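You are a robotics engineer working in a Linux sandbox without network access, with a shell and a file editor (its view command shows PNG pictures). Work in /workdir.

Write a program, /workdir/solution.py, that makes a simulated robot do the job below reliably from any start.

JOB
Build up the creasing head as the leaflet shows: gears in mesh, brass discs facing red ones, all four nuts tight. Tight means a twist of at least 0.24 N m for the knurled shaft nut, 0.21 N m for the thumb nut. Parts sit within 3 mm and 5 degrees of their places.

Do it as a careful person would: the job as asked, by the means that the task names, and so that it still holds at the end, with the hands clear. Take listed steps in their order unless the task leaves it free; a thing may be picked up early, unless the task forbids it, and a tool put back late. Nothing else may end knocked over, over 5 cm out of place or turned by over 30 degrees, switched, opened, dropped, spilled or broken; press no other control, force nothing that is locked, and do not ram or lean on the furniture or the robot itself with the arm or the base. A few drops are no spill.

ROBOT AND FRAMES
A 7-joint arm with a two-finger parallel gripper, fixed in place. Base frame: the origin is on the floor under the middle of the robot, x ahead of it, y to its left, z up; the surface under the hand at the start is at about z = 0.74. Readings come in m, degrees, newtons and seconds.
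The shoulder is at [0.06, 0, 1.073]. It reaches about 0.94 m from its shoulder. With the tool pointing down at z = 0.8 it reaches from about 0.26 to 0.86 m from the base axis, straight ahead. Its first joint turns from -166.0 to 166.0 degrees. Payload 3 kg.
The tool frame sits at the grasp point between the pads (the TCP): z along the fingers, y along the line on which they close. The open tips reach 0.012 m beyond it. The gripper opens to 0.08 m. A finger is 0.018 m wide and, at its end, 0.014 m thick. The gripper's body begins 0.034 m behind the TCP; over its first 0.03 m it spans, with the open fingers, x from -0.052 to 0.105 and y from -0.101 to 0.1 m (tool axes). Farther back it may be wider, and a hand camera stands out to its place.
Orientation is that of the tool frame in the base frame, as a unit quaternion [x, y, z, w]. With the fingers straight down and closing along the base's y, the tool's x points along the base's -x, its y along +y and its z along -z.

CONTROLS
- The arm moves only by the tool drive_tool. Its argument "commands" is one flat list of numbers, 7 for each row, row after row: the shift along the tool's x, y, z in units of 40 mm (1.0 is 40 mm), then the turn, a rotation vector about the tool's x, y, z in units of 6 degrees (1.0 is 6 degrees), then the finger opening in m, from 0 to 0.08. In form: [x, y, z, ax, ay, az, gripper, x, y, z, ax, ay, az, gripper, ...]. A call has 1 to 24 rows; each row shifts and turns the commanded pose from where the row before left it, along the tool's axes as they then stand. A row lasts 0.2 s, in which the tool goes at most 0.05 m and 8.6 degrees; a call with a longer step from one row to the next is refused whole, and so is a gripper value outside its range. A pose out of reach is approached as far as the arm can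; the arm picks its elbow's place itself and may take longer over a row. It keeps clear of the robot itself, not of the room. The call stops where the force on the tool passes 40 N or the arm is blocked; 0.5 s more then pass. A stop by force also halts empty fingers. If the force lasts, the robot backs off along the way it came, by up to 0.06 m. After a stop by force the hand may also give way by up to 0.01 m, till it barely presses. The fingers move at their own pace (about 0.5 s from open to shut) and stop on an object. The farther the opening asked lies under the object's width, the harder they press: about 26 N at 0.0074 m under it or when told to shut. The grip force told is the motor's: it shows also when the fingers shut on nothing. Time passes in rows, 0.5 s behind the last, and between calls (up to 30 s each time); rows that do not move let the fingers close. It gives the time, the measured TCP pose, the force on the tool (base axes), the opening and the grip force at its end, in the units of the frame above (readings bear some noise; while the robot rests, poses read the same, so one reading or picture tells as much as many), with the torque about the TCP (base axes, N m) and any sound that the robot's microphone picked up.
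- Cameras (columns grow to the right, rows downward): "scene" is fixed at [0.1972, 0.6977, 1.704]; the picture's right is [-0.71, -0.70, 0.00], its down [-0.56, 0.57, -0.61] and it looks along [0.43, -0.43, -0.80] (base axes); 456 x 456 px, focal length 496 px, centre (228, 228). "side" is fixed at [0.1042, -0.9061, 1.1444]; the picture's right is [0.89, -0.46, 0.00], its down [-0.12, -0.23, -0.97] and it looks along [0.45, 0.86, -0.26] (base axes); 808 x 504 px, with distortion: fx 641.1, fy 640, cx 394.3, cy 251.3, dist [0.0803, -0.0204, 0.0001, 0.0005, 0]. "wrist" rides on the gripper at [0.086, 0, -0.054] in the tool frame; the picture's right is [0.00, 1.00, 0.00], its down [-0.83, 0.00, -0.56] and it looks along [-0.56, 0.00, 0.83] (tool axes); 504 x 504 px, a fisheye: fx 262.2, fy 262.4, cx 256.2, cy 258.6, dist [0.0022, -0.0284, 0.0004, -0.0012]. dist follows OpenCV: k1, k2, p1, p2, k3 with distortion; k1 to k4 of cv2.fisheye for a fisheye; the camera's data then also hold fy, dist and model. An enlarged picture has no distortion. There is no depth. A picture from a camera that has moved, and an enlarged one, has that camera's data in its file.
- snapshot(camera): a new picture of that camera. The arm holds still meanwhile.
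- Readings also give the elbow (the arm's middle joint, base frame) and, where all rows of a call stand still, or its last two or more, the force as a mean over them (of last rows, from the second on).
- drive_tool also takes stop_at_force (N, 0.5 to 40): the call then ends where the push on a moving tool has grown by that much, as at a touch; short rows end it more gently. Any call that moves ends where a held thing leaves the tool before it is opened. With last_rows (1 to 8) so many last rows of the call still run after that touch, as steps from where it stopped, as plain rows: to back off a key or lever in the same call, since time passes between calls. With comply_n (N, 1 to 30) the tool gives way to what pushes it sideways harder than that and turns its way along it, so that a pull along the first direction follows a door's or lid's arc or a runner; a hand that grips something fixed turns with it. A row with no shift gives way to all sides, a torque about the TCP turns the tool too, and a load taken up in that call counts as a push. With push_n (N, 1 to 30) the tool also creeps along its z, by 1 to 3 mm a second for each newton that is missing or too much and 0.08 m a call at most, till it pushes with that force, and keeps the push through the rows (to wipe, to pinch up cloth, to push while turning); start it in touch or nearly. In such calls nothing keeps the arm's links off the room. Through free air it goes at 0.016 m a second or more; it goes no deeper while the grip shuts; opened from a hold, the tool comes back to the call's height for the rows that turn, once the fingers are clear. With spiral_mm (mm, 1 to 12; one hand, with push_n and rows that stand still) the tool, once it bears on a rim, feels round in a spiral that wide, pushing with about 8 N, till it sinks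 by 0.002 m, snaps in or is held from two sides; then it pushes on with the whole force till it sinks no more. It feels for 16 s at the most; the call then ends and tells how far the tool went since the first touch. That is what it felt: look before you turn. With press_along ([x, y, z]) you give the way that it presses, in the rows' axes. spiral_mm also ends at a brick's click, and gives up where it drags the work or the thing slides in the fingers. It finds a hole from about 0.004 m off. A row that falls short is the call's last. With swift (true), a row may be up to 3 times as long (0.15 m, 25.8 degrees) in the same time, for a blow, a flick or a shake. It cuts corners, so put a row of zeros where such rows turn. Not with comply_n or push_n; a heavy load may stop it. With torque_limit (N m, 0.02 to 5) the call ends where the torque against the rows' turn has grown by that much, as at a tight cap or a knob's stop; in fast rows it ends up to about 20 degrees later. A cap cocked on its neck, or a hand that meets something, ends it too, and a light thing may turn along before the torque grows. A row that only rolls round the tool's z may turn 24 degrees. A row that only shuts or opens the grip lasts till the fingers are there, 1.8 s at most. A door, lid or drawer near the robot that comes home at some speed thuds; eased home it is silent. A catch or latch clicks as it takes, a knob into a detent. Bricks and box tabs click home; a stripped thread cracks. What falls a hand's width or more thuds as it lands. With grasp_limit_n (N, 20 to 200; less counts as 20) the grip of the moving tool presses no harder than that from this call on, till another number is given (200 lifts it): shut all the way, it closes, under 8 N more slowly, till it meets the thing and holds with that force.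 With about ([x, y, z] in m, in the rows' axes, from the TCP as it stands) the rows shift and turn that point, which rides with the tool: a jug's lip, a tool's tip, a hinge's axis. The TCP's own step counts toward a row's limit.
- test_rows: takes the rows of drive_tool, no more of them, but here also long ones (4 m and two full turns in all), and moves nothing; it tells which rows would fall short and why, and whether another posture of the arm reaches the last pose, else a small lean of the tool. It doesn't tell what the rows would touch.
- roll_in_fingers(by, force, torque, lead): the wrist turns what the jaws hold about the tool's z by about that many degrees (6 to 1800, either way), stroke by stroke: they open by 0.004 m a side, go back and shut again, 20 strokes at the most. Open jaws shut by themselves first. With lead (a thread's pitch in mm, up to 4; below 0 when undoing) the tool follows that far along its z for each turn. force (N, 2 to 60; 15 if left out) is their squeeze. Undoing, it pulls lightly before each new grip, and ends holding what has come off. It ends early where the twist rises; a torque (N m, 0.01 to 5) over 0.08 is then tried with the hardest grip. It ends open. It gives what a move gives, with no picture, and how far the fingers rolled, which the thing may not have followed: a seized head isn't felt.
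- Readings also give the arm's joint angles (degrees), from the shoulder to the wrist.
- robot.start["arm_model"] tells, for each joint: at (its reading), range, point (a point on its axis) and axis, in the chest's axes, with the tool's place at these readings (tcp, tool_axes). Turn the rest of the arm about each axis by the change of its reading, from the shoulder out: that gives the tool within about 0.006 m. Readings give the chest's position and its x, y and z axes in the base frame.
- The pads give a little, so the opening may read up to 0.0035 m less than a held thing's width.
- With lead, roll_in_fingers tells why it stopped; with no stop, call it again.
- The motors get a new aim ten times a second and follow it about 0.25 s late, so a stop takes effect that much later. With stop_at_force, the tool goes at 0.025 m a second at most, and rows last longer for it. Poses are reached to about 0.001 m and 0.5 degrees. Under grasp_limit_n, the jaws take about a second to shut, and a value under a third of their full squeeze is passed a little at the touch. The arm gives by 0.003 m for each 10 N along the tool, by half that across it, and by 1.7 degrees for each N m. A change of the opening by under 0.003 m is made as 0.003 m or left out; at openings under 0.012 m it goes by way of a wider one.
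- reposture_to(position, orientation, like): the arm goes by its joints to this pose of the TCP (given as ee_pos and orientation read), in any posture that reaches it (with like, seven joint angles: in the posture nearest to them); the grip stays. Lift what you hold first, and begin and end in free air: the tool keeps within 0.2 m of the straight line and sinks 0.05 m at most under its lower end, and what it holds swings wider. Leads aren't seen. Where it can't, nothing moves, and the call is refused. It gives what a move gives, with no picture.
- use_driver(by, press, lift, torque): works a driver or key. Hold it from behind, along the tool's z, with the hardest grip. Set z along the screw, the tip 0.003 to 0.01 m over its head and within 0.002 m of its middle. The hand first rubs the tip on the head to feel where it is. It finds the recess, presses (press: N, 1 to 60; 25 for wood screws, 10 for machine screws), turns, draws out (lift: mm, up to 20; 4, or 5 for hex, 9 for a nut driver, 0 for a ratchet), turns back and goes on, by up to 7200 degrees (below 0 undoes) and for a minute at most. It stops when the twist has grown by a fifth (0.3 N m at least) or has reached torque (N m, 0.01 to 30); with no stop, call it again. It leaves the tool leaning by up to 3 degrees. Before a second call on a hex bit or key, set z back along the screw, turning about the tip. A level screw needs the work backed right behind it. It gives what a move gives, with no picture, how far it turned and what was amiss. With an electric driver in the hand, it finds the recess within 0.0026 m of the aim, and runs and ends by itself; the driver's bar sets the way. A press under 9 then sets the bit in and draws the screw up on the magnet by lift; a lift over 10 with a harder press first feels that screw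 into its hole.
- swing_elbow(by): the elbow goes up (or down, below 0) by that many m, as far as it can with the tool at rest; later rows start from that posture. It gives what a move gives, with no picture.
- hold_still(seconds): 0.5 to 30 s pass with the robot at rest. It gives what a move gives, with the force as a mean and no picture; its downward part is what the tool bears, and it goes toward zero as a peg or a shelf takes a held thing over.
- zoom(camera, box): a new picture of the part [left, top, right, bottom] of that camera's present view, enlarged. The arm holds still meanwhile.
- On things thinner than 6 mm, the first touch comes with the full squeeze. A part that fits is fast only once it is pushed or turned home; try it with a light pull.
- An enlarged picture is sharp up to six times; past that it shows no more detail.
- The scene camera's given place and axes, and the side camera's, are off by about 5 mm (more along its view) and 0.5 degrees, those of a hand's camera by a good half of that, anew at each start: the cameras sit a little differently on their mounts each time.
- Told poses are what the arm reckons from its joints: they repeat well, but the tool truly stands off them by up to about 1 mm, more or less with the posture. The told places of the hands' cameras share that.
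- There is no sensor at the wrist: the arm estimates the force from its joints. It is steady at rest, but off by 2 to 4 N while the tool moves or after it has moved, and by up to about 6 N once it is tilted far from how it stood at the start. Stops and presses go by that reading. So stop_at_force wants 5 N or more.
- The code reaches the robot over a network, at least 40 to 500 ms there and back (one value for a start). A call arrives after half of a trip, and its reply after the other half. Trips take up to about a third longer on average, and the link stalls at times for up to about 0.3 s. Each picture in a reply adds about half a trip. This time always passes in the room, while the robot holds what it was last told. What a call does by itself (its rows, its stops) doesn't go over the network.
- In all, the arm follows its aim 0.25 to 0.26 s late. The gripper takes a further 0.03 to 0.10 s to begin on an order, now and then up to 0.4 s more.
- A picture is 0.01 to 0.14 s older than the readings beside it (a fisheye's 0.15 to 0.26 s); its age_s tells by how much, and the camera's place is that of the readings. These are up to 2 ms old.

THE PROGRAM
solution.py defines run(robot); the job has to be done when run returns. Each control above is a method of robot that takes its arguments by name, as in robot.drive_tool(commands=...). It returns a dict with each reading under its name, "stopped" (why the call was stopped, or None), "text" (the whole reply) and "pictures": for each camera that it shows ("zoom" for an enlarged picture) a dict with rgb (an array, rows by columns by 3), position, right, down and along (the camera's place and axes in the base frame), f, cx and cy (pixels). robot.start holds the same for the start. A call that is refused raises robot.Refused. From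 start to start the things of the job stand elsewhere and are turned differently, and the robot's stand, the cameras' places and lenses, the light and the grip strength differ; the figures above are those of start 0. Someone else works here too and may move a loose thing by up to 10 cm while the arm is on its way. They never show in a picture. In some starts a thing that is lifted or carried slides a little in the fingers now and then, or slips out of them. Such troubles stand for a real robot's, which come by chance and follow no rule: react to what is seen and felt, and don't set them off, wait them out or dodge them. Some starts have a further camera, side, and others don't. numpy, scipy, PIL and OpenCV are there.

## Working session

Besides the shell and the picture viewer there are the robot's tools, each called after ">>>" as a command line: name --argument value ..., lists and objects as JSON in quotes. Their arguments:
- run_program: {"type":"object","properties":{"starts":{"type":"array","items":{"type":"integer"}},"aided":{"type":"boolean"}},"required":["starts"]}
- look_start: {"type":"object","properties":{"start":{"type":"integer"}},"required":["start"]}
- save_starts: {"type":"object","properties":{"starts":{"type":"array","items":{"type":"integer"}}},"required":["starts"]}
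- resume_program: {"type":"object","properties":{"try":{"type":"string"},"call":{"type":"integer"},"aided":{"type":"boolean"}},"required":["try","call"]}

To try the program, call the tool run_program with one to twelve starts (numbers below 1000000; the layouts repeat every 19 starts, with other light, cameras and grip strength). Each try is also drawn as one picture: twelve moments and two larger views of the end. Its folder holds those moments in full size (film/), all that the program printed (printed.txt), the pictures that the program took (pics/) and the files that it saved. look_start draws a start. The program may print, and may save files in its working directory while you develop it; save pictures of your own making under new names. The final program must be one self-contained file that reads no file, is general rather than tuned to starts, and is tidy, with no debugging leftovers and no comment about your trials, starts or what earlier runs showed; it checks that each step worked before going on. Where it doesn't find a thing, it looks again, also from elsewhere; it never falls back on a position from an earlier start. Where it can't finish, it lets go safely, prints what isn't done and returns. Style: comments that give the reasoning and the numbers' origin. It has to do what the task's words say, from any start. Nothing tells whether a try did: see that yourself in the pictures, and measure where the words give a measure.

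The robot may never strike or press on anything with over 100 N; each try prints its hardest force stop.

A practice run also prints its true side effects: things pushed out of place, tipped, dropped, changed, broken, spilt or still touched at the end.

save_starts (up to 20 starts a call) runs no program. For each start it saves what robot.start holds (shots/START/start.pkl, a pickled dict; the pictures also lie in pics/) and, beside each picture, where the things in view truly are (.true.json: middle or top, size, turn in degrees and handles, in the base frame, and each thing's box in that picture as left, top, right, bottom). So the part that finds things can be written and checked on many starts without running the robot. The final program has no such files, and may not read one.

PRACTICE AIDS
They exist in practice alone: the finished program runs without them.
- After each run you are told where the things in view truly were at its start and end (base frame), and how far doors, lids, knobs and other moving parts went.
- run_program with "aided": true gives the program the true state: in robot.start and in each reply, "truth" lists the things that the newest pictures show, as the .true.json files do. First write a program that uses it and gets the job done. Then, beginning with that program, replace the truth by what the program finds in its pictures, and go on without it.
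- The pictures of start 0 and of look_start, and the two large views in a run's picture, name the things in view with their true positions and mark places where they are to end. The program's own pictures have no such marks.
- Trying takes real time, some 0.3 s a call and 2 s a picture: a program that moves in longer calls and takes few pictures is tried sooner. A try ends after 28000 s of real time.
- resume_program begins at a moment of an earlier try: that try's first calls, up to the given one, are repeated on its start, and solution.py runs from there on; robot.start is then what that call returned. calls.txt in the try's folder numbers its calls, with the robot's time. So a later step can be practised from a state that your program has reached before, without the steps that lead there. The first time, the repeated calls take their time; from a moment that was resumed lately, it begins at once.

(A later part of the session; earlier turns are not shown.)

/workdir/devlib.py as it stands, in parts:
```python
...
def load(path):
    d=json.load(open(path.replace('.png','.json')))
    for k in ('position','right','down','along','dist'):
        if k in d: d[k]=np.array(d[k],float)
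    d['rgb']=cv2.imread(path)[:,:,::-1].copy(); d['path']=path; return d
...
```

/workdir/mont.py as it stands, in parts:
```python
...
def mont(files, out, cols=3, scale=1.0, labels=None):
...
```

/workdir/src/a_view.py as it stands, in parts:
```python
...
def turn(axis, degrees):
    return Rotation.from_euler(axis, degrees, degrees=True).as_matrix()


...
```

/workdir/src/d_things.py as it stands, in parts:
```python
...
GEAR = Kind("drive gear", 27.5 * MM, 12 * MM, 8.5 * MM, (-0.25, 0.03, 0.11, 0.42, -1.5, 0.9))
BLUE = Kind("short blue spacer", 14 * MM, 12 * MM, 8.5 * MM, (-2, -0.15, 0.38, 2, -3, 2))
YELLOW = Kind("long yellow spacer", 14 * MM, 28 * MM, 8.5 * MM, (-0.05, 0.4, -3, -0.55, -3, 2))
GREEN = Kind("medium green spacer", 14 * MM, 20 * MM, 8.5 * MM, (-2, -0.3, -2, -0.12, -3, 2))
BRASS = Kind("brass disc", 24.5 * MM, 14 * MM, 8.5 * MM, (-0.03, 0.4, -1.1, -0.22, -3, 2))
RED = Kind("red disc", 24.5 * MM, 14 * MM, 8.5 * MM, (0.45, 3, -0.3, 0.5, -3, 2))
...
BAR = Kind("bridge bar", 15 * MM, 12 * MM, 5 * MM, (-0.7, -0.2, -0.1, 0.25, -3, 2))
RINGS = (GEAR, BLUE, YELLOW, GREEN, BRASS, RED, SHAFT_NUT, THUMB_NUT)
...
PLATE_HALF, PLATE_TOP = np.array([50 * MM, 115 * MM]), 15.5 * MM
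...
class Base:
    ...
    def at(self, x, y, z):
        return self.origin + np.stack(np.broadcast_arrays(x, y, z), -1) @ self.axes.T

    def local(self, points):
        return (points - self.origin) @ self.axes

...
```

```bash
cd /workdir && cat src/c_body.py src/d_things.py src/arm0.py src/dev.py
```

```text
# ---------------------------------------------------------------- the robot's body
def facing(yaw, tilt=0.0):
    """Tool axes with the fingers down. At yaw 0 the hand's camera is on the robot's side; the
    tilt turns about the closing line, so the pads stay upright, and lifts the camera."""
    return turn("z", yaw) @ np.diag([-1.0, 1.0, -1.0]) @ turn("y", tilt)


# Boxes (x from, x to, y from, y to, z from, z to, radius of the edges along z) in mm, measured
# in pictures of the arm. HAND is in the tool's axes. WRIST and FOREARM have their origin where
# joints 5 and 6 cross, z along joint 6, and x towards the tool's axis or along the forearm.
HAND = MM * np.array([
    (-21, 21, -101, 101, -55, -34, 0), (-27, 27, -102, 102, -80, -55, 0),
    (-32, 32, -103, 103, -106, -80, 0), (-52, -25, -16, 16, -82, -38, 0),
    (72, 107, -14, 14, -83, -46, 0), (20, 90, -5, 5, -98, -64, 0),
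    (-44, 44, -44, 44, -290, -105, 44), (-34, 34, -88, 0, -148, -105, 12),
    (-14, 14, 0, 104, -127, -100, 0)])
WRIST = MM * np.array([(-49, 100, -50, 50, -57, 45, 49)])
FOREARM = MM * np.array([(-49, 49, -49, 49, 40, 130, 49), (-230, 0, -40, 40, 45, 128, 0),
                         (-400, -150, -56, 56, -56, 90, 0)])
FINGER = MM * np.array([(-9, 9, 0, 14, -6, 12, 0), (-10, 10, 0, 20, -16, -6, 0),
                        (-11, 11, 4, 27, -34, -16, 0)])
# The links' lengths in robot.start["arm_model"].
UPPER_ARM, LOWER_ARM, ELBOW_OFFSET, WRIST_OFFSET, TOOL_LENGTH = 0.316, 0.384, 0.0825, 0.088, 0.207
LONGEST_REACH = 0.714      # shoulder to wrist; at 0.719 the arm is straight and loses its elbow


def posture(shoulder, place, axes):
    """The frames of wrist and forearm with the elbow at its highest, or None if out of reach."""
    upper, lower = np.hypot(UPPER_ARM, ELBOW_OFFSET), np.hypot(LOWER_ARM, ELBOW_OFFSET)
    z = axes[:, 2]
    hub = place - TOOL_LENGTH * z
    forearm = unit(hub - shoulder)
    for _ in range(8):
        out = unit(forearm - (forearm @ z) * z)
        wrist = hub - WRIST_OFFSET * out
        reach = np.linalg.norm(wrist - shoulder)
        line = (wrist - shoulder) / reach
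        dip = np.arccos(min((lower ** 2 + reach ** 2 - upper ** 2) / (2 * lower * reach), 1.0))
        dip += np.arctan2(ELBOW_OFFSET, LOWER_ARM)
        forearm = np.cos(dip) * line - np.sin(dip) * unit(UP - line[2] * line)
    # With the forearm within 15 degrees of the tool's axis, the wrist would flip.
    if not 0.25 < reach < LONGEST_REACH or forearm @ z > np.cos(np.radians(15)):
        return None
    pin = np.cross(out, z)
    return [(wrist, np.stack([x, np.cross(pin, x), pin], 1)) for x in (out, forearm)]


def fingers(opening):
    boxes = FINGER + np.array([0, 0, 1, 1, 0, 0, 0]) * opening / 2
    mirrored = boxes.copy()
    mirrored[:, 2:4] = -boxes[:, 3:1:-1]
    return np.concatenate([boxes, mirrored])


def gap(boxes, origin, axes, points):
    """The least distance from the boxes to the points; below 0 if one is inside."""
    if not len(points):
        return 1.0
    middle, half = (boxes[:, 1:6:2] + boxes[:, :6:2]) / 2, (boxes[:, 1:6:2] - boxes[:, :6:2]) / 2
    radius = boxes[:, 6]
    over = np.abs(((points - origin) @ axes)[:, None] - middle) - half
    x, y = over[..., 0] + radius, over[..., 1] + radius
    flat = np.hypot(np.maximum(x, 0), np.maximum(y, 0)) + np.minimum(np.maximum(x, y), 0) - radius
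    z = over[..., 2]
    return np.min(np.hypot(np.maximum(flat, 0), np.maximum(z, 0)) + np.minimum(np.maximum(flat, z), 0))


def lowest(boxes, origin, axes):
    """The height of the boxes' lowest corner."""
    ends = boxes[:, :6].reshape(-1, 3, 2) * axes[2][:, None]
    return origin[2] + ends.min(2).sum(1).min()


# ---------------------------------------------------------------- the things of the job
@dataclass(frozen=True)
class Kind:
    """A kind of part. `colour` bounds its tint, less the table's: from, to for each channel."""
    name: str
    radius: float
    height: float
    bore: float
    colour: tuple


# Sizes and tints as measured in the hand camera's pictures. Shadows change the first two
# channels by under 0.05, so they pass for none of these.
GEAR = Kind("drive gear", 27.5 * MM, 12 * MM, 8.5 * MM, (-0.25, 0.03, 0.11, 0.42, -1.5, 0.9))
BLUE = Kind("short blue spacer", 14 * MM, 12 * MM, 8.5 * MM, (-2, -0.15, 0.38, 2, -3, 2))
YELLOW = Kind("long yellow spacer", 14 * MM, 28 * MM, 8.5 * MM, (-0.05, 0.4, -3, -0.55, -3, 2))
GREEN = Kind("medium green spacer", 14 * MM, 20 * MM, 8.5 * MM, (-2, -0.3, -2, -0.12, -3, 2))
BRASS = Kind("brass disc", 24.5 * MM, 14 * MM, 8.5 * MM, (-0.03, 0.4, -1.1, -0.22, -3, 2))
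RED = Kind("red disc", 24.5 * MM, 14 * MM, 8.5 * MM, (0.45, 3, -0.3, 0.5, -3, 2))
SHAFT_NUT = Kind("shaft nut", 17 * MM, 14 * MM, 6.2 * MM, (-0.2, 0.03, 0.05, 0.4, -1.0, 1.0))
THUMB_NUT = Kind("thumb nut", 13.5 * MM, 14 * MM, 4.2 * MM, (-0.3, 0.08, 0.07, 0.5, -4, -0.45))
BAR = Kind("bridge bar", 15 * MM, 12 * MM, 5 * MM, (-0.7, -0.2, -0.1, 0.25, -3, 2))
RINGS = (GEAR, BLUE, YELLOW, GREEN, BRASS, RED, SHAFT_NUT, THUMB_NUT)
BAR_HALF = 110 * MM
BORES = 2

# The base, in its own frame: y along the row of uprights towards the yellow label, x away
# from the labels, z up from the table.
PLATE_HALF, PLATE_TOP = np.array([50 * MM, 115 * MM]), 15.5 * MM
TAB_HALF, TAB_TOP = np.array([11 * MM, 138 * MM]), 8 * MM
SHAFT_Y, SHAFT_RADIUS, WASHER_TOP, SHAFT_TOP = 25 * MM, 8 * MM, 19.5 * MM, 174 * MM
POST_Y, POST_RADIUS, POST_TOP, STUD_RADIUS, STUD_TOP = 92 * MM, 9 * MM, 159 * MM, 4 * MM, 186 * MM


@dataclass
class Part:
    """A part on the table: the middle of its underside, and for the bar its direction.
    `doubt` is how far off the place may be."""
    kind: Kind
    place: np.ndarray
    doubt: float
    yaw: float = 0.0


class Base:
    def __init__(self, origin, yaw):
        self.origin, self.yaw, self.axes = np.array(origin, float), yaw, turn("z", yaw)

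    def at(self, x, y, z):
        return self.origin + np.stack(np.broadcast_arrays(x, y, z), -1) @ self.axes.T

    def local(self, points):
        return (points - self.origin) @ self.axes

    def hides(self, eye, points, stack_top):
        """Which points lie on the base or behind it, as seen from `eye`."""
        eye, points = self.local(eye), self.local(points)
        rays = points - eye
        hidden = np.zeros(points.shape[:-1], bool)
        for z in (0.0, PLATE_TOP):
            foot = np.abs(eye + rays * ((z - eye[2]) / rays[..., 2:]))[..., :2] - 2 * MM
            hidden |= np.all(foot < PLATE_HALF, -1) | np.all(foot < TAB_HALF, -1)
        columns = [(POST_Y, POST_RADIUS + 1 * MM, STUD_TOP), (SHAFT_Y, SHAFT_RADIUS, SHAFT_TOP),
                   (SHAFT_Y, RED.radius + 1 * MM, stack_top)]
        flat = rays[..., :2]
        for y, radius, top in columns:
            for side in (-1, 1):
                offset = np.array([0, side * y]) - eye[:2]
                share = flat @ offset / np.maximum(np.sum(flat ** 2, -1), 1e-9)
                share = np.clip(share, (top - eye[2]) / rays[..., 2], 1)
                hidden |= np.linalg.norm(flat * share[..., None] - offset, axis=-1) < radius + 2 * MM
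        return hidden


def floor_grid(x, y, z):
    gx, gy = np.meshgrid(x, y, indexing="ij")
    return np.stack([gx, gy, np.full_like(gx, z)], -1)


def hand_hides(eye, points, place, axes, opening):
    """Which points the palm or a finger covers in the hand camera's picture."""
    eye, rays = (eye - place) @ axes, (points - eye) @ axes
    back = np.maximum(-rays[..., 0], 1e-6)
    hidden = eye[2] + rays[..., 2] * (eye[0] - 23 * MM) / back < -30 * MM
    for x in np.linspace(-12, 12, 5) * MM:
        y, z = (eye[k] + rays[..., k] * (eye[0] - x) / back for k in (1, 2))
        outside = np.abs(y) - opening / 2
        hidden |= (z < 14 * MM) & (outside > -5 * MM) & (outside < np.clip(24 * MM - z, 17 * MM, 31 * MM))
    return hidden


def likeness(kind, tints):
    """0 to 1: how well the tints lie within the kind's bounds, with soft borders."""
    low, high = np.array(kind.colour[::2], np.float32), np.array(kind.colour[1::2], np.float32)
    inside = np.minimum(tints - low, high - tints) / np.float32([0.06, 0.06, 0.3])
    return np.clip(inside.min(-1) + 0.5, 0, 1)


def annulus(inner, outer, step):
    reach = np.arange(-np.ceil(outer / step), np.ceil(outer / step) + 1) * step
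    radius = np.hypot(*np.meshgrid(reach, reach))
    return np.clip(np.minimum(radius - inner, outer - radius) / step + 0.5, 0, 1)


class Plan:
    """A picture redrawn as seen from straight above, in tints less the table's own."""
    STEP = 2 * MM
    LEVEL = 7 * MM      # half the height of most parts: there they show in place from any side

    def __init__(self, view, middle, half, hides):
        self.view = view
        span = np.arange(-half, half, self.STEP)
        self.grid = floor_grid(middle[0] + span, middle[1] + span, middle[2] + self.LEVEL)
        rgb, seen = view.colours(self.grid)
        rays = unit(self.grid - view.eye)
        self.seen = seen & (rays @ view.axes[2] > 0.56) & (rays[..., 2] < -0.36) & ~hides(self.grid)
        self.tints = cv2.GaussianBlur(tint(rgb), (0, 0), 0.6)
        # The table fills most of the picture below the hand; its light varies from place to place.
        steep = self.seen & (rays[..., 2] < -0.7)
        usual = np.median(self.tints[steep if steep.any() else self.seen], 0)
        table = np.float32(self.seen & self.like_table(self.tints - usual, 0.07))
        share = cv2.blur(table, (61, 61))[..., None]
        self.tints -= (cv2.blur(self.tints * table[..., None], (61, 61)) + 0.01 * usual) / (share + 0.01)
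        self.table = self.seen & self.like_table(self.tints, 0.06)

    @staticmethod
    def like_table(tints, slack):
        return np.all(np.abs(tints[..., :2]) < slack, -1) & (np.abs(tints[..., 2]) < 0.7)

    def mean(self, values, kernel, window=np.s_[:, :]):
        """The mean over the kernel's seen cells, and their share."""
        seen, kernel = np.float32(self.seen[window]), np.float32(kernel / kernel.sum())
        share = cv2.filter2D(seen, -1, kernel, borderType=cv2.BORDER_CONSTANT)
        total = cv2.filter2D(values[window] * seen, -1, kernel, borderType=cv2.BORDER_CONSTANT)
        return total / np.maximum(share, 0.05), share

    def match(self, kind, like, cell):
        """Slides the ring's outline, drawn out as its height shows from here, round a cell.
        Gives the best score and the ring's place."""
        slant = (self.grid[cell] - self.view.eye)[:2] / (self.view.eye[2] - self.grid[cell][2])
        foot, top = -self.LEVEL * slant, (kind.height - self.LEVEL) * slant
        size = int((kind.radius + np.linalg.norm(top)) / self.STEP) + 6
        offsets = floor_grid(*[np.arange(-size, size + 1) * self.STEP] * 2, 0.0)[..., :2]
        share = np.clip((offsets - foot) @ (top - foot) / max(np.sum((top - foot) ** 2), 1e-9), 0, 1)
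        out = np.linalg.norm(offsets - foot - share[..., None] * (top - foot), axis=-1) - kind.radius
        body = (out < -2 * MM) & (np.linalg.norm(offsets - top, axis=-1) > kind.bore + 1 * MM)
        rim = (out > 2 * MM) & (out < 7 * MM)
        window = tuple(slice(max(c - size - 10, 0), c + size + 11) for c in cell)
        inner, seen = self.mean(like, body, window)
        outer, seen_rim = self.mean(self.table, rim, window)
        score = inner * outer * np.clip(seen / 0.8, 0, 1) * np.clip(seen_rim / 0.6, 0, 1)
        score = cv2.GaussianBlur(score, (0, 0), 0.8)
        score *= np.linalg.norm(self.grid[window] - self.grid[cell], axis=-1) < 20 * MM
        best = np.unravel_index(np.argmax(score), score.shape)
        return score[best], self.grid[window][best] - self.LEVEL * UP

    def doubt(self, place, score):
        """About how far off a place found in this picture is: a pixel's span, more if it fits badly."""
        ray = place - self.view.eye
        return (ray @ ray / -ray[2] / self.view.focal[0] + 0.5 * MM) / score ** 2

    def rings(self):
        """The rings in view: patches of a kind's colour and size, with bare table round them."""
        found = []
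        for kind in RINGS:
            like = likeness(kind, self.tints)
            inner, share = self.mean(like, annulus(kind.bore, 0.9 * kind.radius, self.STEP))
            outer, _ = self.mean(like, annulus(kind.radius + 2 * MM, kind.radius + 8 * MM, self.STEP))
            rough = cv2.GaussianBlur((inner - outer) * np.clip(share / 0.7, 0, 1), (0, 0), 0.8)
            for cell in np.argwhere((rough == cv2.dilate(rough, np.ones((15, 15)))) & (rough > 0.35)):
                score, place = self.match(kind, like, tuple(cell))
                if score > 0.6:
                    found.append(Part(kind, place, self.doubt(place, score)))
        return distinct(found)

    def bars(self):
        """The bar, if all of it is in view."""
        like = np.uint8((likeness(BAR, self.tints) > 0.5) & self.seen)
        count, labels, stats, _ = cv2.connectedComponentsWithStats(like)
        found = []
        for label in np.flatnonzero(stats[1:count, 4] * self.STEP ** 2 > 0.8 * BAR_HALF * 2 * BAR.radius) + 1:
            points = self.grid[labels == label]
            middle = points.mean(0)
            along, across = np.linalg.svd(points - middle, full_matrices=False)[2][:2]
            ends, sides = (np.percentile((points - middle) @ way, [0.3, 99.7]) for way in (along, across))
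            if abs(np.ptp(ends) - 2 * BAR_HALF - 5 * MM) < 15 * MM and np.ptp(sides) < 55 * MM:
                place = middle + ends.mean() * along - self.LEVEL * UP
                found.append(Part(BAR, place, self.doubt(place, 0.8), np.degrees(np.arctan2(along[1], along[0]))))
        return found

    def paper_edge(self, back):
        """Points where, going the way `back`, the table gives way to white paper."""
        paper = self.seen & (self.tints[..., 1] > 0.06) & (self.tints[..., 2] > -0.35)
        paper &= np.abs(self.tints[..., 0] + 0.05) < 0.1
        before = np.roll(self.table, np.rint(back[:2] * 3).astype(int), (0, 1))
        return self.grid[paper & before]


def distinct(parts):
    """Of parts found at one place, the surest."""
    kept = []
    for part in sorted(parts, key=lambda part: part.doubt):
        if all(np.linalg.norm(part.place - other.place) > 0.7 * (part.kind.radius + other.kind.radius)
               for other in kept):
            kept.append(part)
    return kept


def find_leaflet(plans, base):
    """Points on the leaflet's face, from its lower edge: the line with the longest run of white
    paper behind bare table. It is an A3 sheet that leans back by 30 degrees."""
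    edge = base.local(np.concatenate([plan.paper_edge(base.axes[:, 0]) for plan in plans]))
    best = (0, None)
    for yaw in np.arange(-20, 21):
        x, y = (edge @ turn("z", yaw)).T[:2]
        votes, xs, ys = np.histogram2d(x, y, [np.arange(0.06, 0.42, 3 * MM), np.arange(-0.8, 0.8, 10 * MM)])
        runs = cv2.blur(np.float32(votes >= 3), (42, 1), borderType=cv2.BORDER_CONSTANT)
        runs = cv2.GaussianBlur(runs, (3, 3), 0)
        i, j = np.unravel_index(np.argmax(runs), runs.shape)
        if runs[i, j] > best[0]:
            best = (runs[i, j], Base(base.origin + turn("z", base.yaw + yaw) @ [xs[i], ys[j], 0], base.yaw + yaw))
    return best
def facing(yaw, tilt=0.0):
    return turn("z", yaw) @ np.diag([-1.0, 1.0, -1.0]) @ turn("y", tilt)

class Arm:
    def __init__(self, robot):
        self.robot = robot; self.state = robot.start; self.opening = 0.08
        self.aim = (self.place, self.axes)
        self.wrist = robot.start['pictures']['wrist']
        v = View(self.wrist)
        self.cam_place = self.axes.T @ (v.eye - self.place); self.cam_axes = v.axes @ self.axes
    @property
    def place(self): return np.array(self.state["ee_pos"], float)
    @property
    def axes(self): return Rotation.from_quat(self.state["orientation"]).as_matrix()
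    def move(self, place, axes=None, opening=None, step=0.048, **options):
        if opening is not None: self.opening = opening
        p0, R0 = self.aim
        place = np.array(place, float)
        axes = R0 if axes is None else axes
        spin = Rotation.from_matrix(R0.T @ axes).as_rotvec(degrees=True)
        n = int(max(1, np.ceil(np.linalg.norm(place - p0) / step), np.ceil(np.linalg.norm(spin) / 8.4)))
        rows = []
        for i in range(n):
            Ri = R0 @ Rotation.from_rotvec(spin * i / n, degrees=True).as_matrix()
            rows.append([*(Ri.T @ (place - p0) / n / 0.04), *(spin / n / 6), self.opening])
        for i in range(0, n, 24):
            self.state = self.robot.drive_tool(commands=[float(v) for r in rows[i:i + 24] for v in r], **options)
            if self.state['stopped']: break
        self.aim = (self.place, self.axes) if self.state['stopped'] else (place, axes)
    def snap(self):
        return self.robot.snapshot(camera='wrist')['pictures']['wrist']
    def zoom(self, points, pad=4):
        R = self.axes; ax = self.cam_axes @ R.T
        v = View(dict(self.wrist, position=self.place + R @ self.cam_place, right=ax[0], down=ax[1], along=ax[2]))
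        u = v.project(np.array(points)); lo = np.clip(u.min(0) - pad, 0, 500); hi = np.clip(u.max(0) + pad, 4, 504)
        return self.robot.zoom(camera='wrist', box=[int(x) for x in (*lo, *hi)])['pictures']['zoom']

class Trace:
    def __init__(s, robot):
        s._r = robot; s.start = robot.start; s.Refused = robot.Refused; s.n = 0; s.log = []; s.f = open('trace.txt', 'w'); s.t0=time.time()
        s.last = robot.start
    def __getattr__(s, name):
        def call(**kw):
            import pickle
            try:
                r = getattr(s._r, name)(**kw)
            except s.Refused as e:
                s.f.write(f'REFUSED {name} {e}\n'); s.f.flush(); raise
            s.n += 1
            if 'ee_pos' in r: s.last = r
            rec = {k: v for k, v in r.items() if k not in ('pictures',)}
            s.log.append((s.n, name, kw, rec, {k: s.last[k] for k in ('ee_pos', 'orientation', 'joint angles', 'gripper_width')}))
            a = {k: (v if k != 'commands' else len(v)//7) for k, v in kw.items()}
            line = f'{s.n} [{time.time()-s.t0:.0f}] {name} {a}'
            if 'ee_pos' in r:
                line += ' ' + ' '.join(f'{r[k]}' for k in ('clock', 'ee_pos', 'orientation', 'contact_force', 'torque', 'gripper_width', 'grip_force', 'joint angles', 'stopped'))
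                line += ' ' + str({k: v for k, v in r.items() if k not in ('clock', 'ee_pos', 'orientation', 'contact_force', 'torque', 'gripper_width', 'grip_force', 'joint angles', 'stopped', 'text', 'pictures', 'truth', 'elbow', 'chest position', 'chest axes', "joints allow a turn about the tool's z of")})
            elif name == 'test_rows': line += ' ' + r['text']
            s.f.write(line + '\n'); s.f.flush()
            return r
        return call
    def save(s):
        import pickle
        pickle.dump(s.log, open('trace.pkl', 'wb'))
```

```bash
cd /workdir && cat t_det.py t_base.py t_cal.py t_col.py devlib.py mont.py tools.py src/test1.py src/test2.py; ls surv/0; cat start0/pics/000_wrist.json
```

```text
from devlib import *; from mont import mont
for f in ('a_view','b_edges','c_body','d_things'): exec(open(f'src/{f}.py').read())
import sys
from t_col import truth
cal=pickle.load(open('cal.pkl','rb'))
MP=np.array([0.0862,0,-0.0541]); MA=Rotation.from_matrix([[0,1,0],[-0.8268,0,-0.5626],[-0.5626,0,0.8268]]).as_matrix()
NM={'drive gear':GEAR,'short blue spacer':BLUE,'long yellow spacer':YELLOW,'medium green spacer':GREEN,'brass creasing disc':BRASS,'red grooved disc':RED,'knurled shaft nut':SHAFT_NUT,'bridge bar':BAR}
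def plan(v,base,w=0.08,top=0.02):
    axes=v.told_axes.T@MA; place=v.told_eye-axes@MP
    mid=v.eye+v.axes[2]*[1,1,0]*0.2; mid[2]=base.origin[2]
    return Plan(v,mid,0.45,lambda P: base.hides(v.eye,P,top)|hand_hides(v.eye,P,place,axes,w))
if __name__=='__main__':
  ims=[]; OUT={}
  for n in map(int,sys.argv[1:]):
    q=cal[n]; base=Base([*q[6:8],q[8]-PLATE_TOP],q[9]); T=truth(n); t0=time.time(); parts=[]; plans=[]
    for k,p in enumerate(pics(f'surv/{n}','wrist')):
        v=View(p,q[:6]); P=plan(v,base); plans.append(P); parts+=P.rings()+P.bars()
    parts=distinct(parts); sc,leaf=find_leaflet(plans,base); OUT[n]=([(p.kind.name,p.place,p.doubt,p.yaw) for p in parts],(leaf.origin,leaf.yaw))
    err=[]; miss=[]
    for t in T:
        d=min([np.hypot(*(p.place-t['centre'])[:2]) for p in parts if p.kind is NM[t['name']]]+[1]); err.append(d)
        if d>0.008: miss.append((t['name'],round(d,3)))
    cnt={k.name:[round(p.doubt*1000,1) for p in parts if p.kind is k] for k in RINGS+(BAR,)}
    odd={k:[float(x) for x in v] for k,v in cnt.items() if len(v)!=(3 if 'disc' in k else 1 if 'bar' in k else 2)}
    print(n,f'{time.time()-t0:.1f}s err mean {np.mean(err)*1000:.1f} max {max(err)*1000:.1f} doubt {max(p.doubt for p in parts)*1000:.1f}',miss,odd,f'leaf {sc:.2f}',base.local(leaf.origin)[:2].round(3),round(leaf.yaw-base.yaw))
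  if len(OUT)==19: pickle.dump(OUT,open('parts.pkl','wb'))
from devlib import *; from mont import mont
for f in ('a_view','b_edges','find0'): exec(open(f'src/{f}.py').read())
import sys
names='lx0 lx1 ly0 ly1 post rpost zsh shaft rshaft rwash zwash ztip rtip zstud rstud px py pz'.split()
D0=np.array([-46,-33.8,6.9,43.1,92,8.8,144,25,8,14,3,159,3.5,171,2.8,50,115,-2.5])*MM
def outline(D,B,yaw,eye):
    lx0,lx1,ly0,ly1,post,rpost,zsh,shaft,rshaft,rwash,zwash,ztip,rtip,zstud,rstud,px,py,pz=D
    R=turn('z',yaw); W=lambda *p:B+R@np.array(p); o=[]
    for s in (-1,1):
        o+=[segment(W(lx0,s*ly0,0),W(lx0,s*ly1,0),-R[:,0],LESS_RED,12),segment(W(lx1,s*ly0,0),W(lx1,s*ly1,0),R[:,0],LESS_RED,12),
            segment(W(lx0,s*ly0,0),W(lx1,s*ly0,0),-s*R[:,1],LESS_RED,6),segment(W(lx0,s*ly1,0),W(lx1,s*ly1,0),s*R[:,1],LESS_RED,6)]
        o+=flanks(W(0,s*post,0),rpost,0.01,zsh,eye,BRIGHTER,16)+flanks(W(0,s*shaft,0),rshaft,0.0,0.115,eye,None,10)
        a=np.linspace(0,2*np.pi,20,endpoint=False)
        o+=[arc(W(0,s*shaft,zwash),rwash,a,-BRIGHTER),arc(W(0,s*shaft,ztip),rtip,a),arc(W(0,s*post,zstud),rstud,a),arc(W(0,s*post,zsh),rpost,a)]
        o+=[segment(W(s*px,-py,pz),W(s*px,py,pz),s*R[:,0],-LESS_RED,20),segment(W(-px,s*py,pz),W(px,s*py,pz),s*R[:,1],-LESS_RED,10)]
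    return o
if __name__=='__main__':
  for n in map(int,sys.argv[1:]):
    P=pics(f'surv/{n}'); V=[View(p) for p in P]
    _,(B,yaw)=spot_base(V[4],0.755)
    def m1(q):
        for v in V: v.set_mount(q[:6])
        return [(v,outline(D0,q[6:9],q[9],v.eye)) for v in V]
    q,h=fit_outlines(m1,[0]*6+[*B,yaw],[.003]*3+[.005]*3+[.005,.005,.002,1],[10,8,6,4,3,2,2])
    print(n,'mount',q[:3]*1000,np.degrees(q[3:6]),'B',q[6:],np.array([x.mean() for x in h]).round(2))
    def m2(r):
        for k,v in enumerate(V): v.set_mount(q[:6]+r[18+6*k:24+6*k])
        return [(v,outline(r[:18],q[6:9],q[9],v.eye)) for v in V]
    sp=np.array([.002]*18+[.0004,.0004,.0004,.001,.001,.001]*len(V))
    r,h=fit_outlines(m2,list(D0)+[0]*6*len(V),sp,[4,3,2,2,1.5])
    print('  ',' '.join(f'{a}={b*1000:.1f}' for a,b in zip(names,r)))
    mont([draw(v,o,hh) for (v,o),hh in zip(m2(r),h)],'v/a.png',3,0.66)
    def m3(r):
        for k,v in enumerate(V): v.set_mount(q[:6]+r[6*k:6+6*k])
        return [(v,outline(D0,q[6:9],q[9],v.eye)) for v in V]
    if n in (0,4):
      for v in V:
        v.set_mount(q[:6]); r,h=fit_outlines(lambda b:[(v,outline(D0,b[:3],b[3],v.eye))],q[6:],[.002]*3+[.5],[3,2,1.5])
        print('      ',(r[:3]-q[6:9])*1000,r[3]-q[9])
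# calibrate each survey run, cache mount and base
from t_base import *
D0=np.array([-46.15,-33.85,6.85,43.2,92,8.7,143.5,25,8,14,2.8,158.7,3.5,170.7,2.8,50.1,115.1,-2.8])*MM
out={}
for n in range(19):
    P=pics(f'surv/{n}'); V=[View(p) for p in P]
    _,(B,yaw)=spot_base(V[4],0.755)
    def m1(q):
        for v in V: v.set_mount(q[:6])
        return [(v,outline(D0,q[6:9],q[9],v.eye)) for v in V]
    q,h=fit_outlines(m1,[0]*6+[*B,yaw],[.003]*3+[.005]*3+[.005,.005,.002,1],[10,8,6,4,3,2,2])
    out[n]=q; print(n,q[:3]*1000,np.degrees(q[3:6]),q[6:])
pickle.dump(out,open('cal.pkl','wb'))
from devlib import *; from mont import mont
for f in ('a_view',): exec(open(f'src/{f}.py').read())
cal=pickle.load(open('cal.pkl','rb'))
def truth(n):
    T={}
    for f in glob.glob(f'shots/{n}/pics/*.true.json'):
        for t in json.load(open(f))['things']: T[(t['name'],round(t['centre'][0],2),round(t['centre'][1],2))]=t
    return list(T.values())
if __name__=='__main__':
  D={}
  for n in range(19):
    q=cal[n]; T=truth(n)
    for p in pics(f'surv/{n}','wrist'):
        v=View(p,q[:6])
        for t in T:
            if 'bar' in t['name']: continue
            c=np.array(t['centre']); r=t['size'][0]/2; h=t['size'][2]; a=np.linspace(0,6.28,24); U=np.c_[np.cos(a),np.sin(a),0*a]
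            d=c-v.eye
            if np.hypot(*d[:2])>0.3 or abs((turn('z',-q[9])@(c-q[6:9]))[0])<0.12 and abs((turn('z',-q[9])@(c-q[6:9]))[1])<0.18: continue
            px=v.project(c)
            if px[1]>300 or not v.holds(px,40): continue
            top=np.median(tint(v.colours(c+h/2*UP+U*(r*0.5+0.0045))[0]),0); tab=np.median(tint(v.colours(c-h/2*UP+U*(r+0.03))[0]),0)
            sh=np.percentile(tint(v.colours(c-h/2*UP+U*(r+0.004))[0])-tab,[50],axis=0)[0]
            D.setdefault(t['name'],[]).append(top-tab); D.setdefault('shadow',[]).append(sh); D.setdefault('table',[]).append(tab)
  for k,x in D.items(): print(f'{k:22s}',len(x),*np.percentile(x,[0,5,50,95,100],axis=0).T.round(2))
import glob,json,pickle,os
import numpy as np, cv2
np.set_printoptions(precision=4,suppress=True,linewidth=220)
def load(path):
    d=json.load(open(path.replace('.png','.json')))
    for k in ('position','right','down','along','dist'):
        if k in d: d[k]=np.array(d[k],float)
    d['rgb']=cv2.imread(path)[:,:,::-1].copy(); d['path']=path; return d
def pics(run,kind=''): return [load(p) for p in sorted(glob.glob(f'{run}/pics/*{kind}.png')) if '000_' not in os.path.basename(p)]
def draw(view,outline,hits=None,s=2,box=None):
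    im=cv2.resize(np.ascontiguousarray(view.rgb[:,:,::-1]).astype(np.uint8),None,fx=s,fy=s,interpolation=cv2.INTER_CUBIC)
    u=view.project(np.concatenate([e[0] for e in outline]))
    for k,p in enumerate(u):
        if abs(p).max()<3000: cv2.circle(im,tuple(int(round(x)) for x in ((p+.5)*s-.5)*16),16,(0,255,0) if hits is None or hits[k] else (255,0,255),-1,cv2.LINE_AA,4)
    return im if box is None else im[box[1]*s:box[3]*s,box[0]*s:box[2]*s]
import cv2, numpy as np, sys
def mont(files, out, cols=3, scale=1.0, labels=None):
    ims=[cv2.imread(f) if isinstance(f,str) else f for f in files]
    ims=[cv2.resize(i,None,fx=scale,fy=scale,interpolation=cv2.INTER_CUBIC if scale>1 else cv2.INTER_AREA) for i in ims]
    h=max(i.shape[0] for i in ims); w=max(i.shape[1] for i in ims)
    rows=(len(ims)+cols-1)//cols
    o=np.zeros((rows*h,cols*w,3),np.uint8)
    for k,i in enumerate(ims):
        r,c=divmod(k,cols); o[r*h:r*h+i.shape[0],c*w:c*w+i.shape[1]]=i
        if labels: cv2.putText(o,str(labels[k]),(c*w+3,r*h+16),0,0.5,(0,255,255),1)
    cv2.imwrite(out,o)
if __name__=='__main__':
    mont(sys.argv[4:],sys.argv[1],int(sys.argv[2]),float(sys.argv[3]),[f.split('/')[-1][:-4] for f in sys.argv[4:]])
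import json, numpy as np, cv2
def load(path):
    d=json.load(open(path.replace('.png','.json')))
    for k in ('position','right','down','along','dist'):
        if k in d: d[k]=np.array(d[k],float)
    d['rgb']=cv2.imread(path)[:,:,::-1].copy(); return d
def M(c): return np.array([c['right'],c['down'],c['along']])
def ray(c,u):
    u=np.atleast_2d(u).astype(float)
    x=(u[:,0]-c['cx'])/c['f']; y=(u[:,1]-c['cy'])/c.get('fy',c['f'])
    if c.get('model')=='fisheye':
        td=np.hypot(x,y); th=td.copy(); k=c['dist']
        for _ in range(20): th=td/(1+k[0]*th**2+k[1]*th**4+k[2]*th**6+k[3]*th**8)
        v=np.c_[np.sin(th)*x/td,np.sin(th)*y/td,np.cos(th)]
    else: v=np.c_[x,y,np.ones_like(x)]
    v=v@M(c); return v/np.linalg.norm(v,axis=1)[:,None]
def onz(c,u,z):
    v=ray(c,u); return c['position']+v*((z-c['position'][2])/v[:,2])[:,None]
def grid(path,out,box=None,s=2,step=20):
    im=cv2.imread(path) if isinstance(path,str) else path
    if box is None: box=(0,0,im.shape[1],im.shape[0])
    im=cv2.resize(im[box[1]:box[3],box[0]:box[2]],None,fx=s,fy=s,interpolation=cv2.INTER_CUBIC)
    for x in range(-(-box[0]//step)*step,box[2],step):
        X=int((x-box[0])*s); cv2.line(im,(X,0),(X,8),(0,255,255),1); cv2.putText(im,str(x),(X-8,20),0,0.33,(0,255,255),1)
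        for y in range(-(-box[1]//step)*step,box[3],step): cv2.circle(im,(X,int((y-box[1])*s)),1,(0,255,255),-1)
    for y in range(-(-box[1]//step)*step,box[3],step):
        Y=int((y-box[1])*s); cv2.putText(im,str(y),(2,Y+3),0,0.33,(0,255,255),1)
    cv2.imwrite(out,im)
def tri(*obs):
    A=np.zeros((3,3)); b=np.zeros(3)
    for c,u in obs:
        v=ray(c,u)[0]; P=np.eye(3)-np.outer(v,v); A+=P; b+=P@c['position']
    X=np.linalg.solve(A,b)
    return X,[np.linalg.norm(np.cross(ray(c,u)[0],X-c['position'])) for c,u in obs]
def atxy(c,u,xy):
    v=ray(c,u)[0]; t=np.dot(np.array(xy)-c['position'][:2],v[:2])/np.dot(v[:2],v[:2]); return c['position']+t*v,t
def run(robot):
    import pickle
    st=pickle.load(open('/workdir/shots/0/start.pkl','rb'))
    robot=Trace(robot)
    a=Arm.__new__(Arm); a.robot=robot; a.opening=0.08; a.state=st; a.wrist=st['pictures']['wrist']
    v=View(a.wrist); a.cam_place = a.axes.T @ (v.eye - a.place); a.cam_axes = v.axes @ a.axes
    a.state=robot.start; a.aim=(a.place,a.axes)
    B=np.array([0.6606,0.0499,0.0])
    def inhand(): time.sleep(.3); a.zoom([a.place+d for d in ([.04,0,0],[-.04,0,0],[0,.04,0],[0,-.04,0])])
    def pick(xy,yaw,z=0.7535,tilt=0):
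        a.move([*xy,0.98],facing(yaw,tilt),0.08); a.move([*xy,0.80],step=0.03); a.move([*xy,z],step=0.025,stop_at_force=10)
        a.move(a.aim[0],opening=0.0); print('held',a.state['gripper_width'],a.state['grip_force'],a.state['ee_pos'],a.state['contact_force'])
        a.move([*xy,0.98]); inhand()
    def look():
        a.move(B+[-0.03,0,0.98],facing(0)); time.sleep(.3)
        a.zoom([B+[0,s*0.07,0.76] for s in (-1,1)]+[B+[s*0.05,0,0.76] for s in (-1,1)])
    def drop(y,yaw):
        p=B+[0,y,0]
        a.move(p+[0,0,0.98],facing(yaw)); a.move(p+[0,0,0.935])
        a.move(p+[0,0,0.886],stop_at_force=8); print('down',a.state['ee_pos'],a.state['contact_force'],a.state['stopped'])
        a.move(a.aim[0],opening=0.08); print(a.state['text'][-200:])
        a.move(p+[0,0,0.98]); look()
    def nut():
        return [(t['centre'][2],t['yaw'],t['tilt']) for t in a.state.get('truth',[]) if 'knurled' in t['name']]
    def roll(deg,opening,**kw):
        n=int(np.ceil(abs(deg)/24))
        a.state=robot.drive_tool(commands=[0,0,0,0,0,deg/n/6,opening]*n,**kw)
        a.aim=(a.aim[0],a.axes if a.state['stopped'] else a.aim[1]@turn('z',deg))
    a.move(a.aim[0],opening=0.05); a.move(a.aim[0]+[0,0,0.09])
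    pick((0.4715,0.045),-4,0.7535); a.snap()
    a.move(B+[0,0,0.98],facing(90)); a.move(B+[0,0,0.945]); time.sleep(.3); a.snap(); inhand()
    a.zoom([B+[0,-0.092+s*0.02,0.932] for s in (-1,1)]+[B+[s*0.02,-0.092,0.932] for s in (-1,1)])
    a.move(B+[0,0,0.905],step=0.002,stop_at_force=7); print(a.state['text']); a.snap()
    a.move(a.aim[0],opening=0.05); a.move(B+[0,0,0.98])
    pick((0.6565,-0.4575),-35,0.7535)
    p=B+[0,-0.092,0]
    a.move(p+[0,0,0.98],facing(90)); a.move(p+[0,0,0.945]); inhand(); a.move(p+[0,0,0.925],step=0.001,stop_at_force=6); print(a.state['text']); inhand()
    robot.save()
def run(robot):
    robot=Trace(robot); a=Arm(robot)
    def z(cam,p,r):
        v=View(robot.start['pictures'][cam]); u=v.project(np.array(p)+np.vstack([np.eye(3),-np.eye(3)])*r); lo=np.clip(u.min(0),0,None); hi=np.minimum(u.max(0),v.rgb.shape[1::-1])
        robot.zoom(camera=cam,box=[int(x) for x in (*lo,*hi)])
    for p,yaw,tilt in (([0.80,-0.30,0.85],-20,-10),([0.5,-0.6,0.85],-50,-10),([0.45,0.2,0.85],20,0),([0.5,-0.25,0.85],60,25)):
        a.move([*a.aim[0][:2],1.0]); a.move([*p[:2],1.0],facing(yaw,tilt)); 
        print(a.state['joint angles'],a.state['elbow']); a.state=robot.swing_elbow(by=0.1); print(a.state['text'])
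        a.move(p); print(a.state['joint angles'],a.state['elbow'],a.state['ee_pos']); time.sleep(.3)
        w=posture(np.array([.06,0,1.073]),a.place,a.axes)[0][0]
        z('side',w-[0.03,0,0.03],0.19); z('scene',w-[0.03,0,0.03],0.19)
    robot.save()
calls.txt
film
film.png
pics
printed.txt
solution.py
trace.pkl
trace.txt
{"position": [0.3393, -0.0043, 1.1481], "right": [-0.0007, 1.0, -0.0027], "down": [0.8257, 0.0021, 0.5641], "along": [0.5641, -0.0017, -0.8257], "f": 262.2, "cx": 256.2, "cy": 258.6, "fy": 262.4, "dist": [0.0022, -0.0284, 0.0004, -0.0012], "model": "fisheye", "age_s": 0.206}
```

View /workdir/start0/pics/000_scene.png

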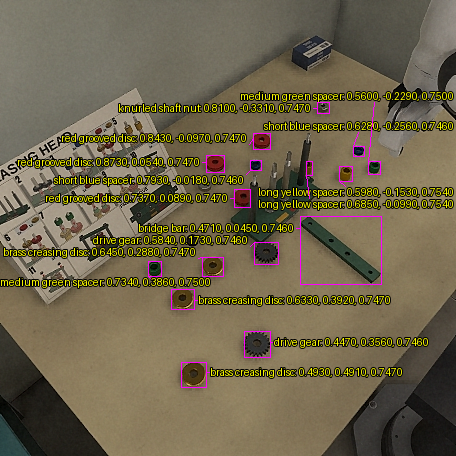

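View /workdir/start0/pics/000_side.png

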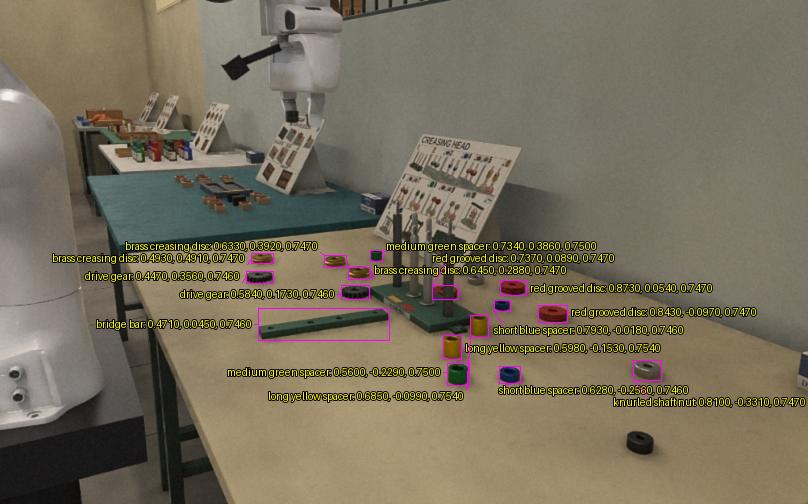

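```bash
cd /workdir && sed -i 's/np.arange(0.06, 0.42, 3 \* MM)/np.arange(0.06, 0.33, 3 * MM)/; /^BORES = 2/d' src/d_things.py && python t_det.py $(seq 0 18) && cat > t_plot.py <<'E'
from devlib import *; from mont import mont
for f in ('a_view','b_edges','c_body','d_things'): exec(open(f'src/{f}.py').read())
cal=pickle.load(open('cal.pkl','rb')); PP=pickle.load(open('parts.pkl','rb'))
K={k.name:k for k in RINGS+(BAR,)}
COL={GEAR:(90,90,90),BLUE:(255,60,0),YELLOW:(0,220,255),GREEN:(0,160,0),BRASS:(30,130,190),RED:(0,0,220),SHAFT_NUT:(200,150,200),THUMB_NUT:(0,0,0),BAR:(80,100,0)}
ims=[]
for n in range(19):
    q=cal[n]; base=Base([*q[6:8],q[8]-PLATE_TOP],q[9]); im=np.full((260,480,3),235,np.uint8); S=400
    U=lambda p:(int(240-base.local(p)[1]*S),int(140-base.local(p)[0]*S))
    cv2.fillPoly(im,[np.array([U(base.at(x*.05,y*.115,0)) for x,y in((1,1),(1,-1),(-1,-1),(-1,1))])],(120,160,120))
    for y in (-.092,-.025,.025,.092): cv2.circle(im,U(base.at(0,y,0)),3,(0,0,0),-1)
    for nm,p,d,yaw in PP[n][0]:
        k=K[nm]
        if k is BAR: w=turn('z',yaw)[:,0]*.095; cv2.line(im,U(p-w),U(p+w),COL[k],12)
        else: cv2.circle(im,U(p),int(k.radius*S),COL[k],-1 if d<0.004 else 1)
    L=Base(*PP[n][1]); cv2.line(im,U(L.at(0,-.215,0)),U(L.at(0,.215,0)),(0,0,255),1)
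    for r in (.8,.86): cv2.circle(im,U(np.zeros(3)),int(r*S),(170,170,170),1)
    ims.append(im)
mont(ims,'v/a.png',4,1.0,list(range(19)))
E
python t_plot.py
```

```text
0 6.6s err mean 2.0 max 4.8 doubt 9.0 [] {'shaft nut': [2.2, 4.3, 5.6, 9.0]} leaf 0.95 [0.171 0.34 ] 0
1 5.5s err mean 1.2 max 3.8 doubt 5.2 [] {'shaft nut': [2.5, 2.5, 4.0]} leaf 0.97 [0.179 0.233] 1
2 4.9s err mean 1.5 max 3.0 doubt 5.0 [] {} leaf 0.97 [0.194 0.223] -2
3 5.0s err mean 1.2 max 2.1 doubt 10.9 [] {} leaf 0.97 [0.165 0.232] 7
4 5.0s err mean 1.5 max 3.1 doubt 10.5 [] {'shaft nut': [2.0, 2.4, 4.6, 10.5]} leaf 0.97 [0.156 0.323] 1
5 5.5s err mean 2.0 max 4.3 doubt 6.4 [] {'shaft nut': [2.2, 4.2, 6.4]} leaf 0.94 [0.131 0.339] 16
6 6.4s err mean 1.5 max 3.4 doubt 10.6 [] {'shaft nut': [2.2, 3.2, 10.6]} leaf 0.97 [0.176 0.238] -4
7 5.6s err mean 19.4 max 286.2 doubt 9.7 [('drive gear', np.float64(0.286))] {'drive gear': [3.7], 'shaft nut': [2.2, 4.0, 9.7]} leaf 0.96 [0.182 0.273] 4
8 4.6s err mean 1.9 max 4.0 doubt 7.4 [] {'shaft nut': [2.3, 3.0, 4.7]} leaf 0.80 [0.168 0.282] -7
9 4.6s err mean 1.3 max 3.3 doubt 9.0 [] {} leaf 0.96 [0.195 0.26 ] 0
10 5.1s err mean 1.4 max 3.2 doubt 10.4 [] {'shaft nut': [2.3, 2.9, 9.5, 10.4]} leaf 0.95 [0.181 0.333] 4
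11 5.7s err mean 1.5 max 3.3 doubt 15.0 [] {'shaft nut': [2.3, 2.4, 15.0]} leaf 0.95 [0.178 0.246] 2
12 6.3s err mean 1.6 max 2.8 doubt 7.6 [] {} leaf 0.91 [0.198 0.24 ] 0
13 5.4s err mean 1.8 max 3.5 doubt 5.5 [] {} leaf 0.96 [0.184 0.243] 4
14 4.9s err mean 1.2 max 1.9 doubt 9.6 [] {} leaf 0.96 [0.189 0.24 ] 3
15 5.0s err mean 1.2 max 2.5 doubt 5.5 [] {} leaf 0.97 [0.2   0.234] 1
16 4.7s err mean 1.6 max 2.5 doubt 9.5 [] {'shaft nut': [4.2, 4.4, 9.5]} leaf 0.97 [0.161 0.213] 1
17 4.5s err mean 2.1 max 5.2 doubt 6.1 [] {} leaf 0.97 [0.202 0.274] 1
18 4.7s err mean 1.2 max 2.1 doubt 9.0 [] {'shaft nut': [1.9, 2.0, 9.0]} leaf 0.91 [0.185 0.324] 4
```

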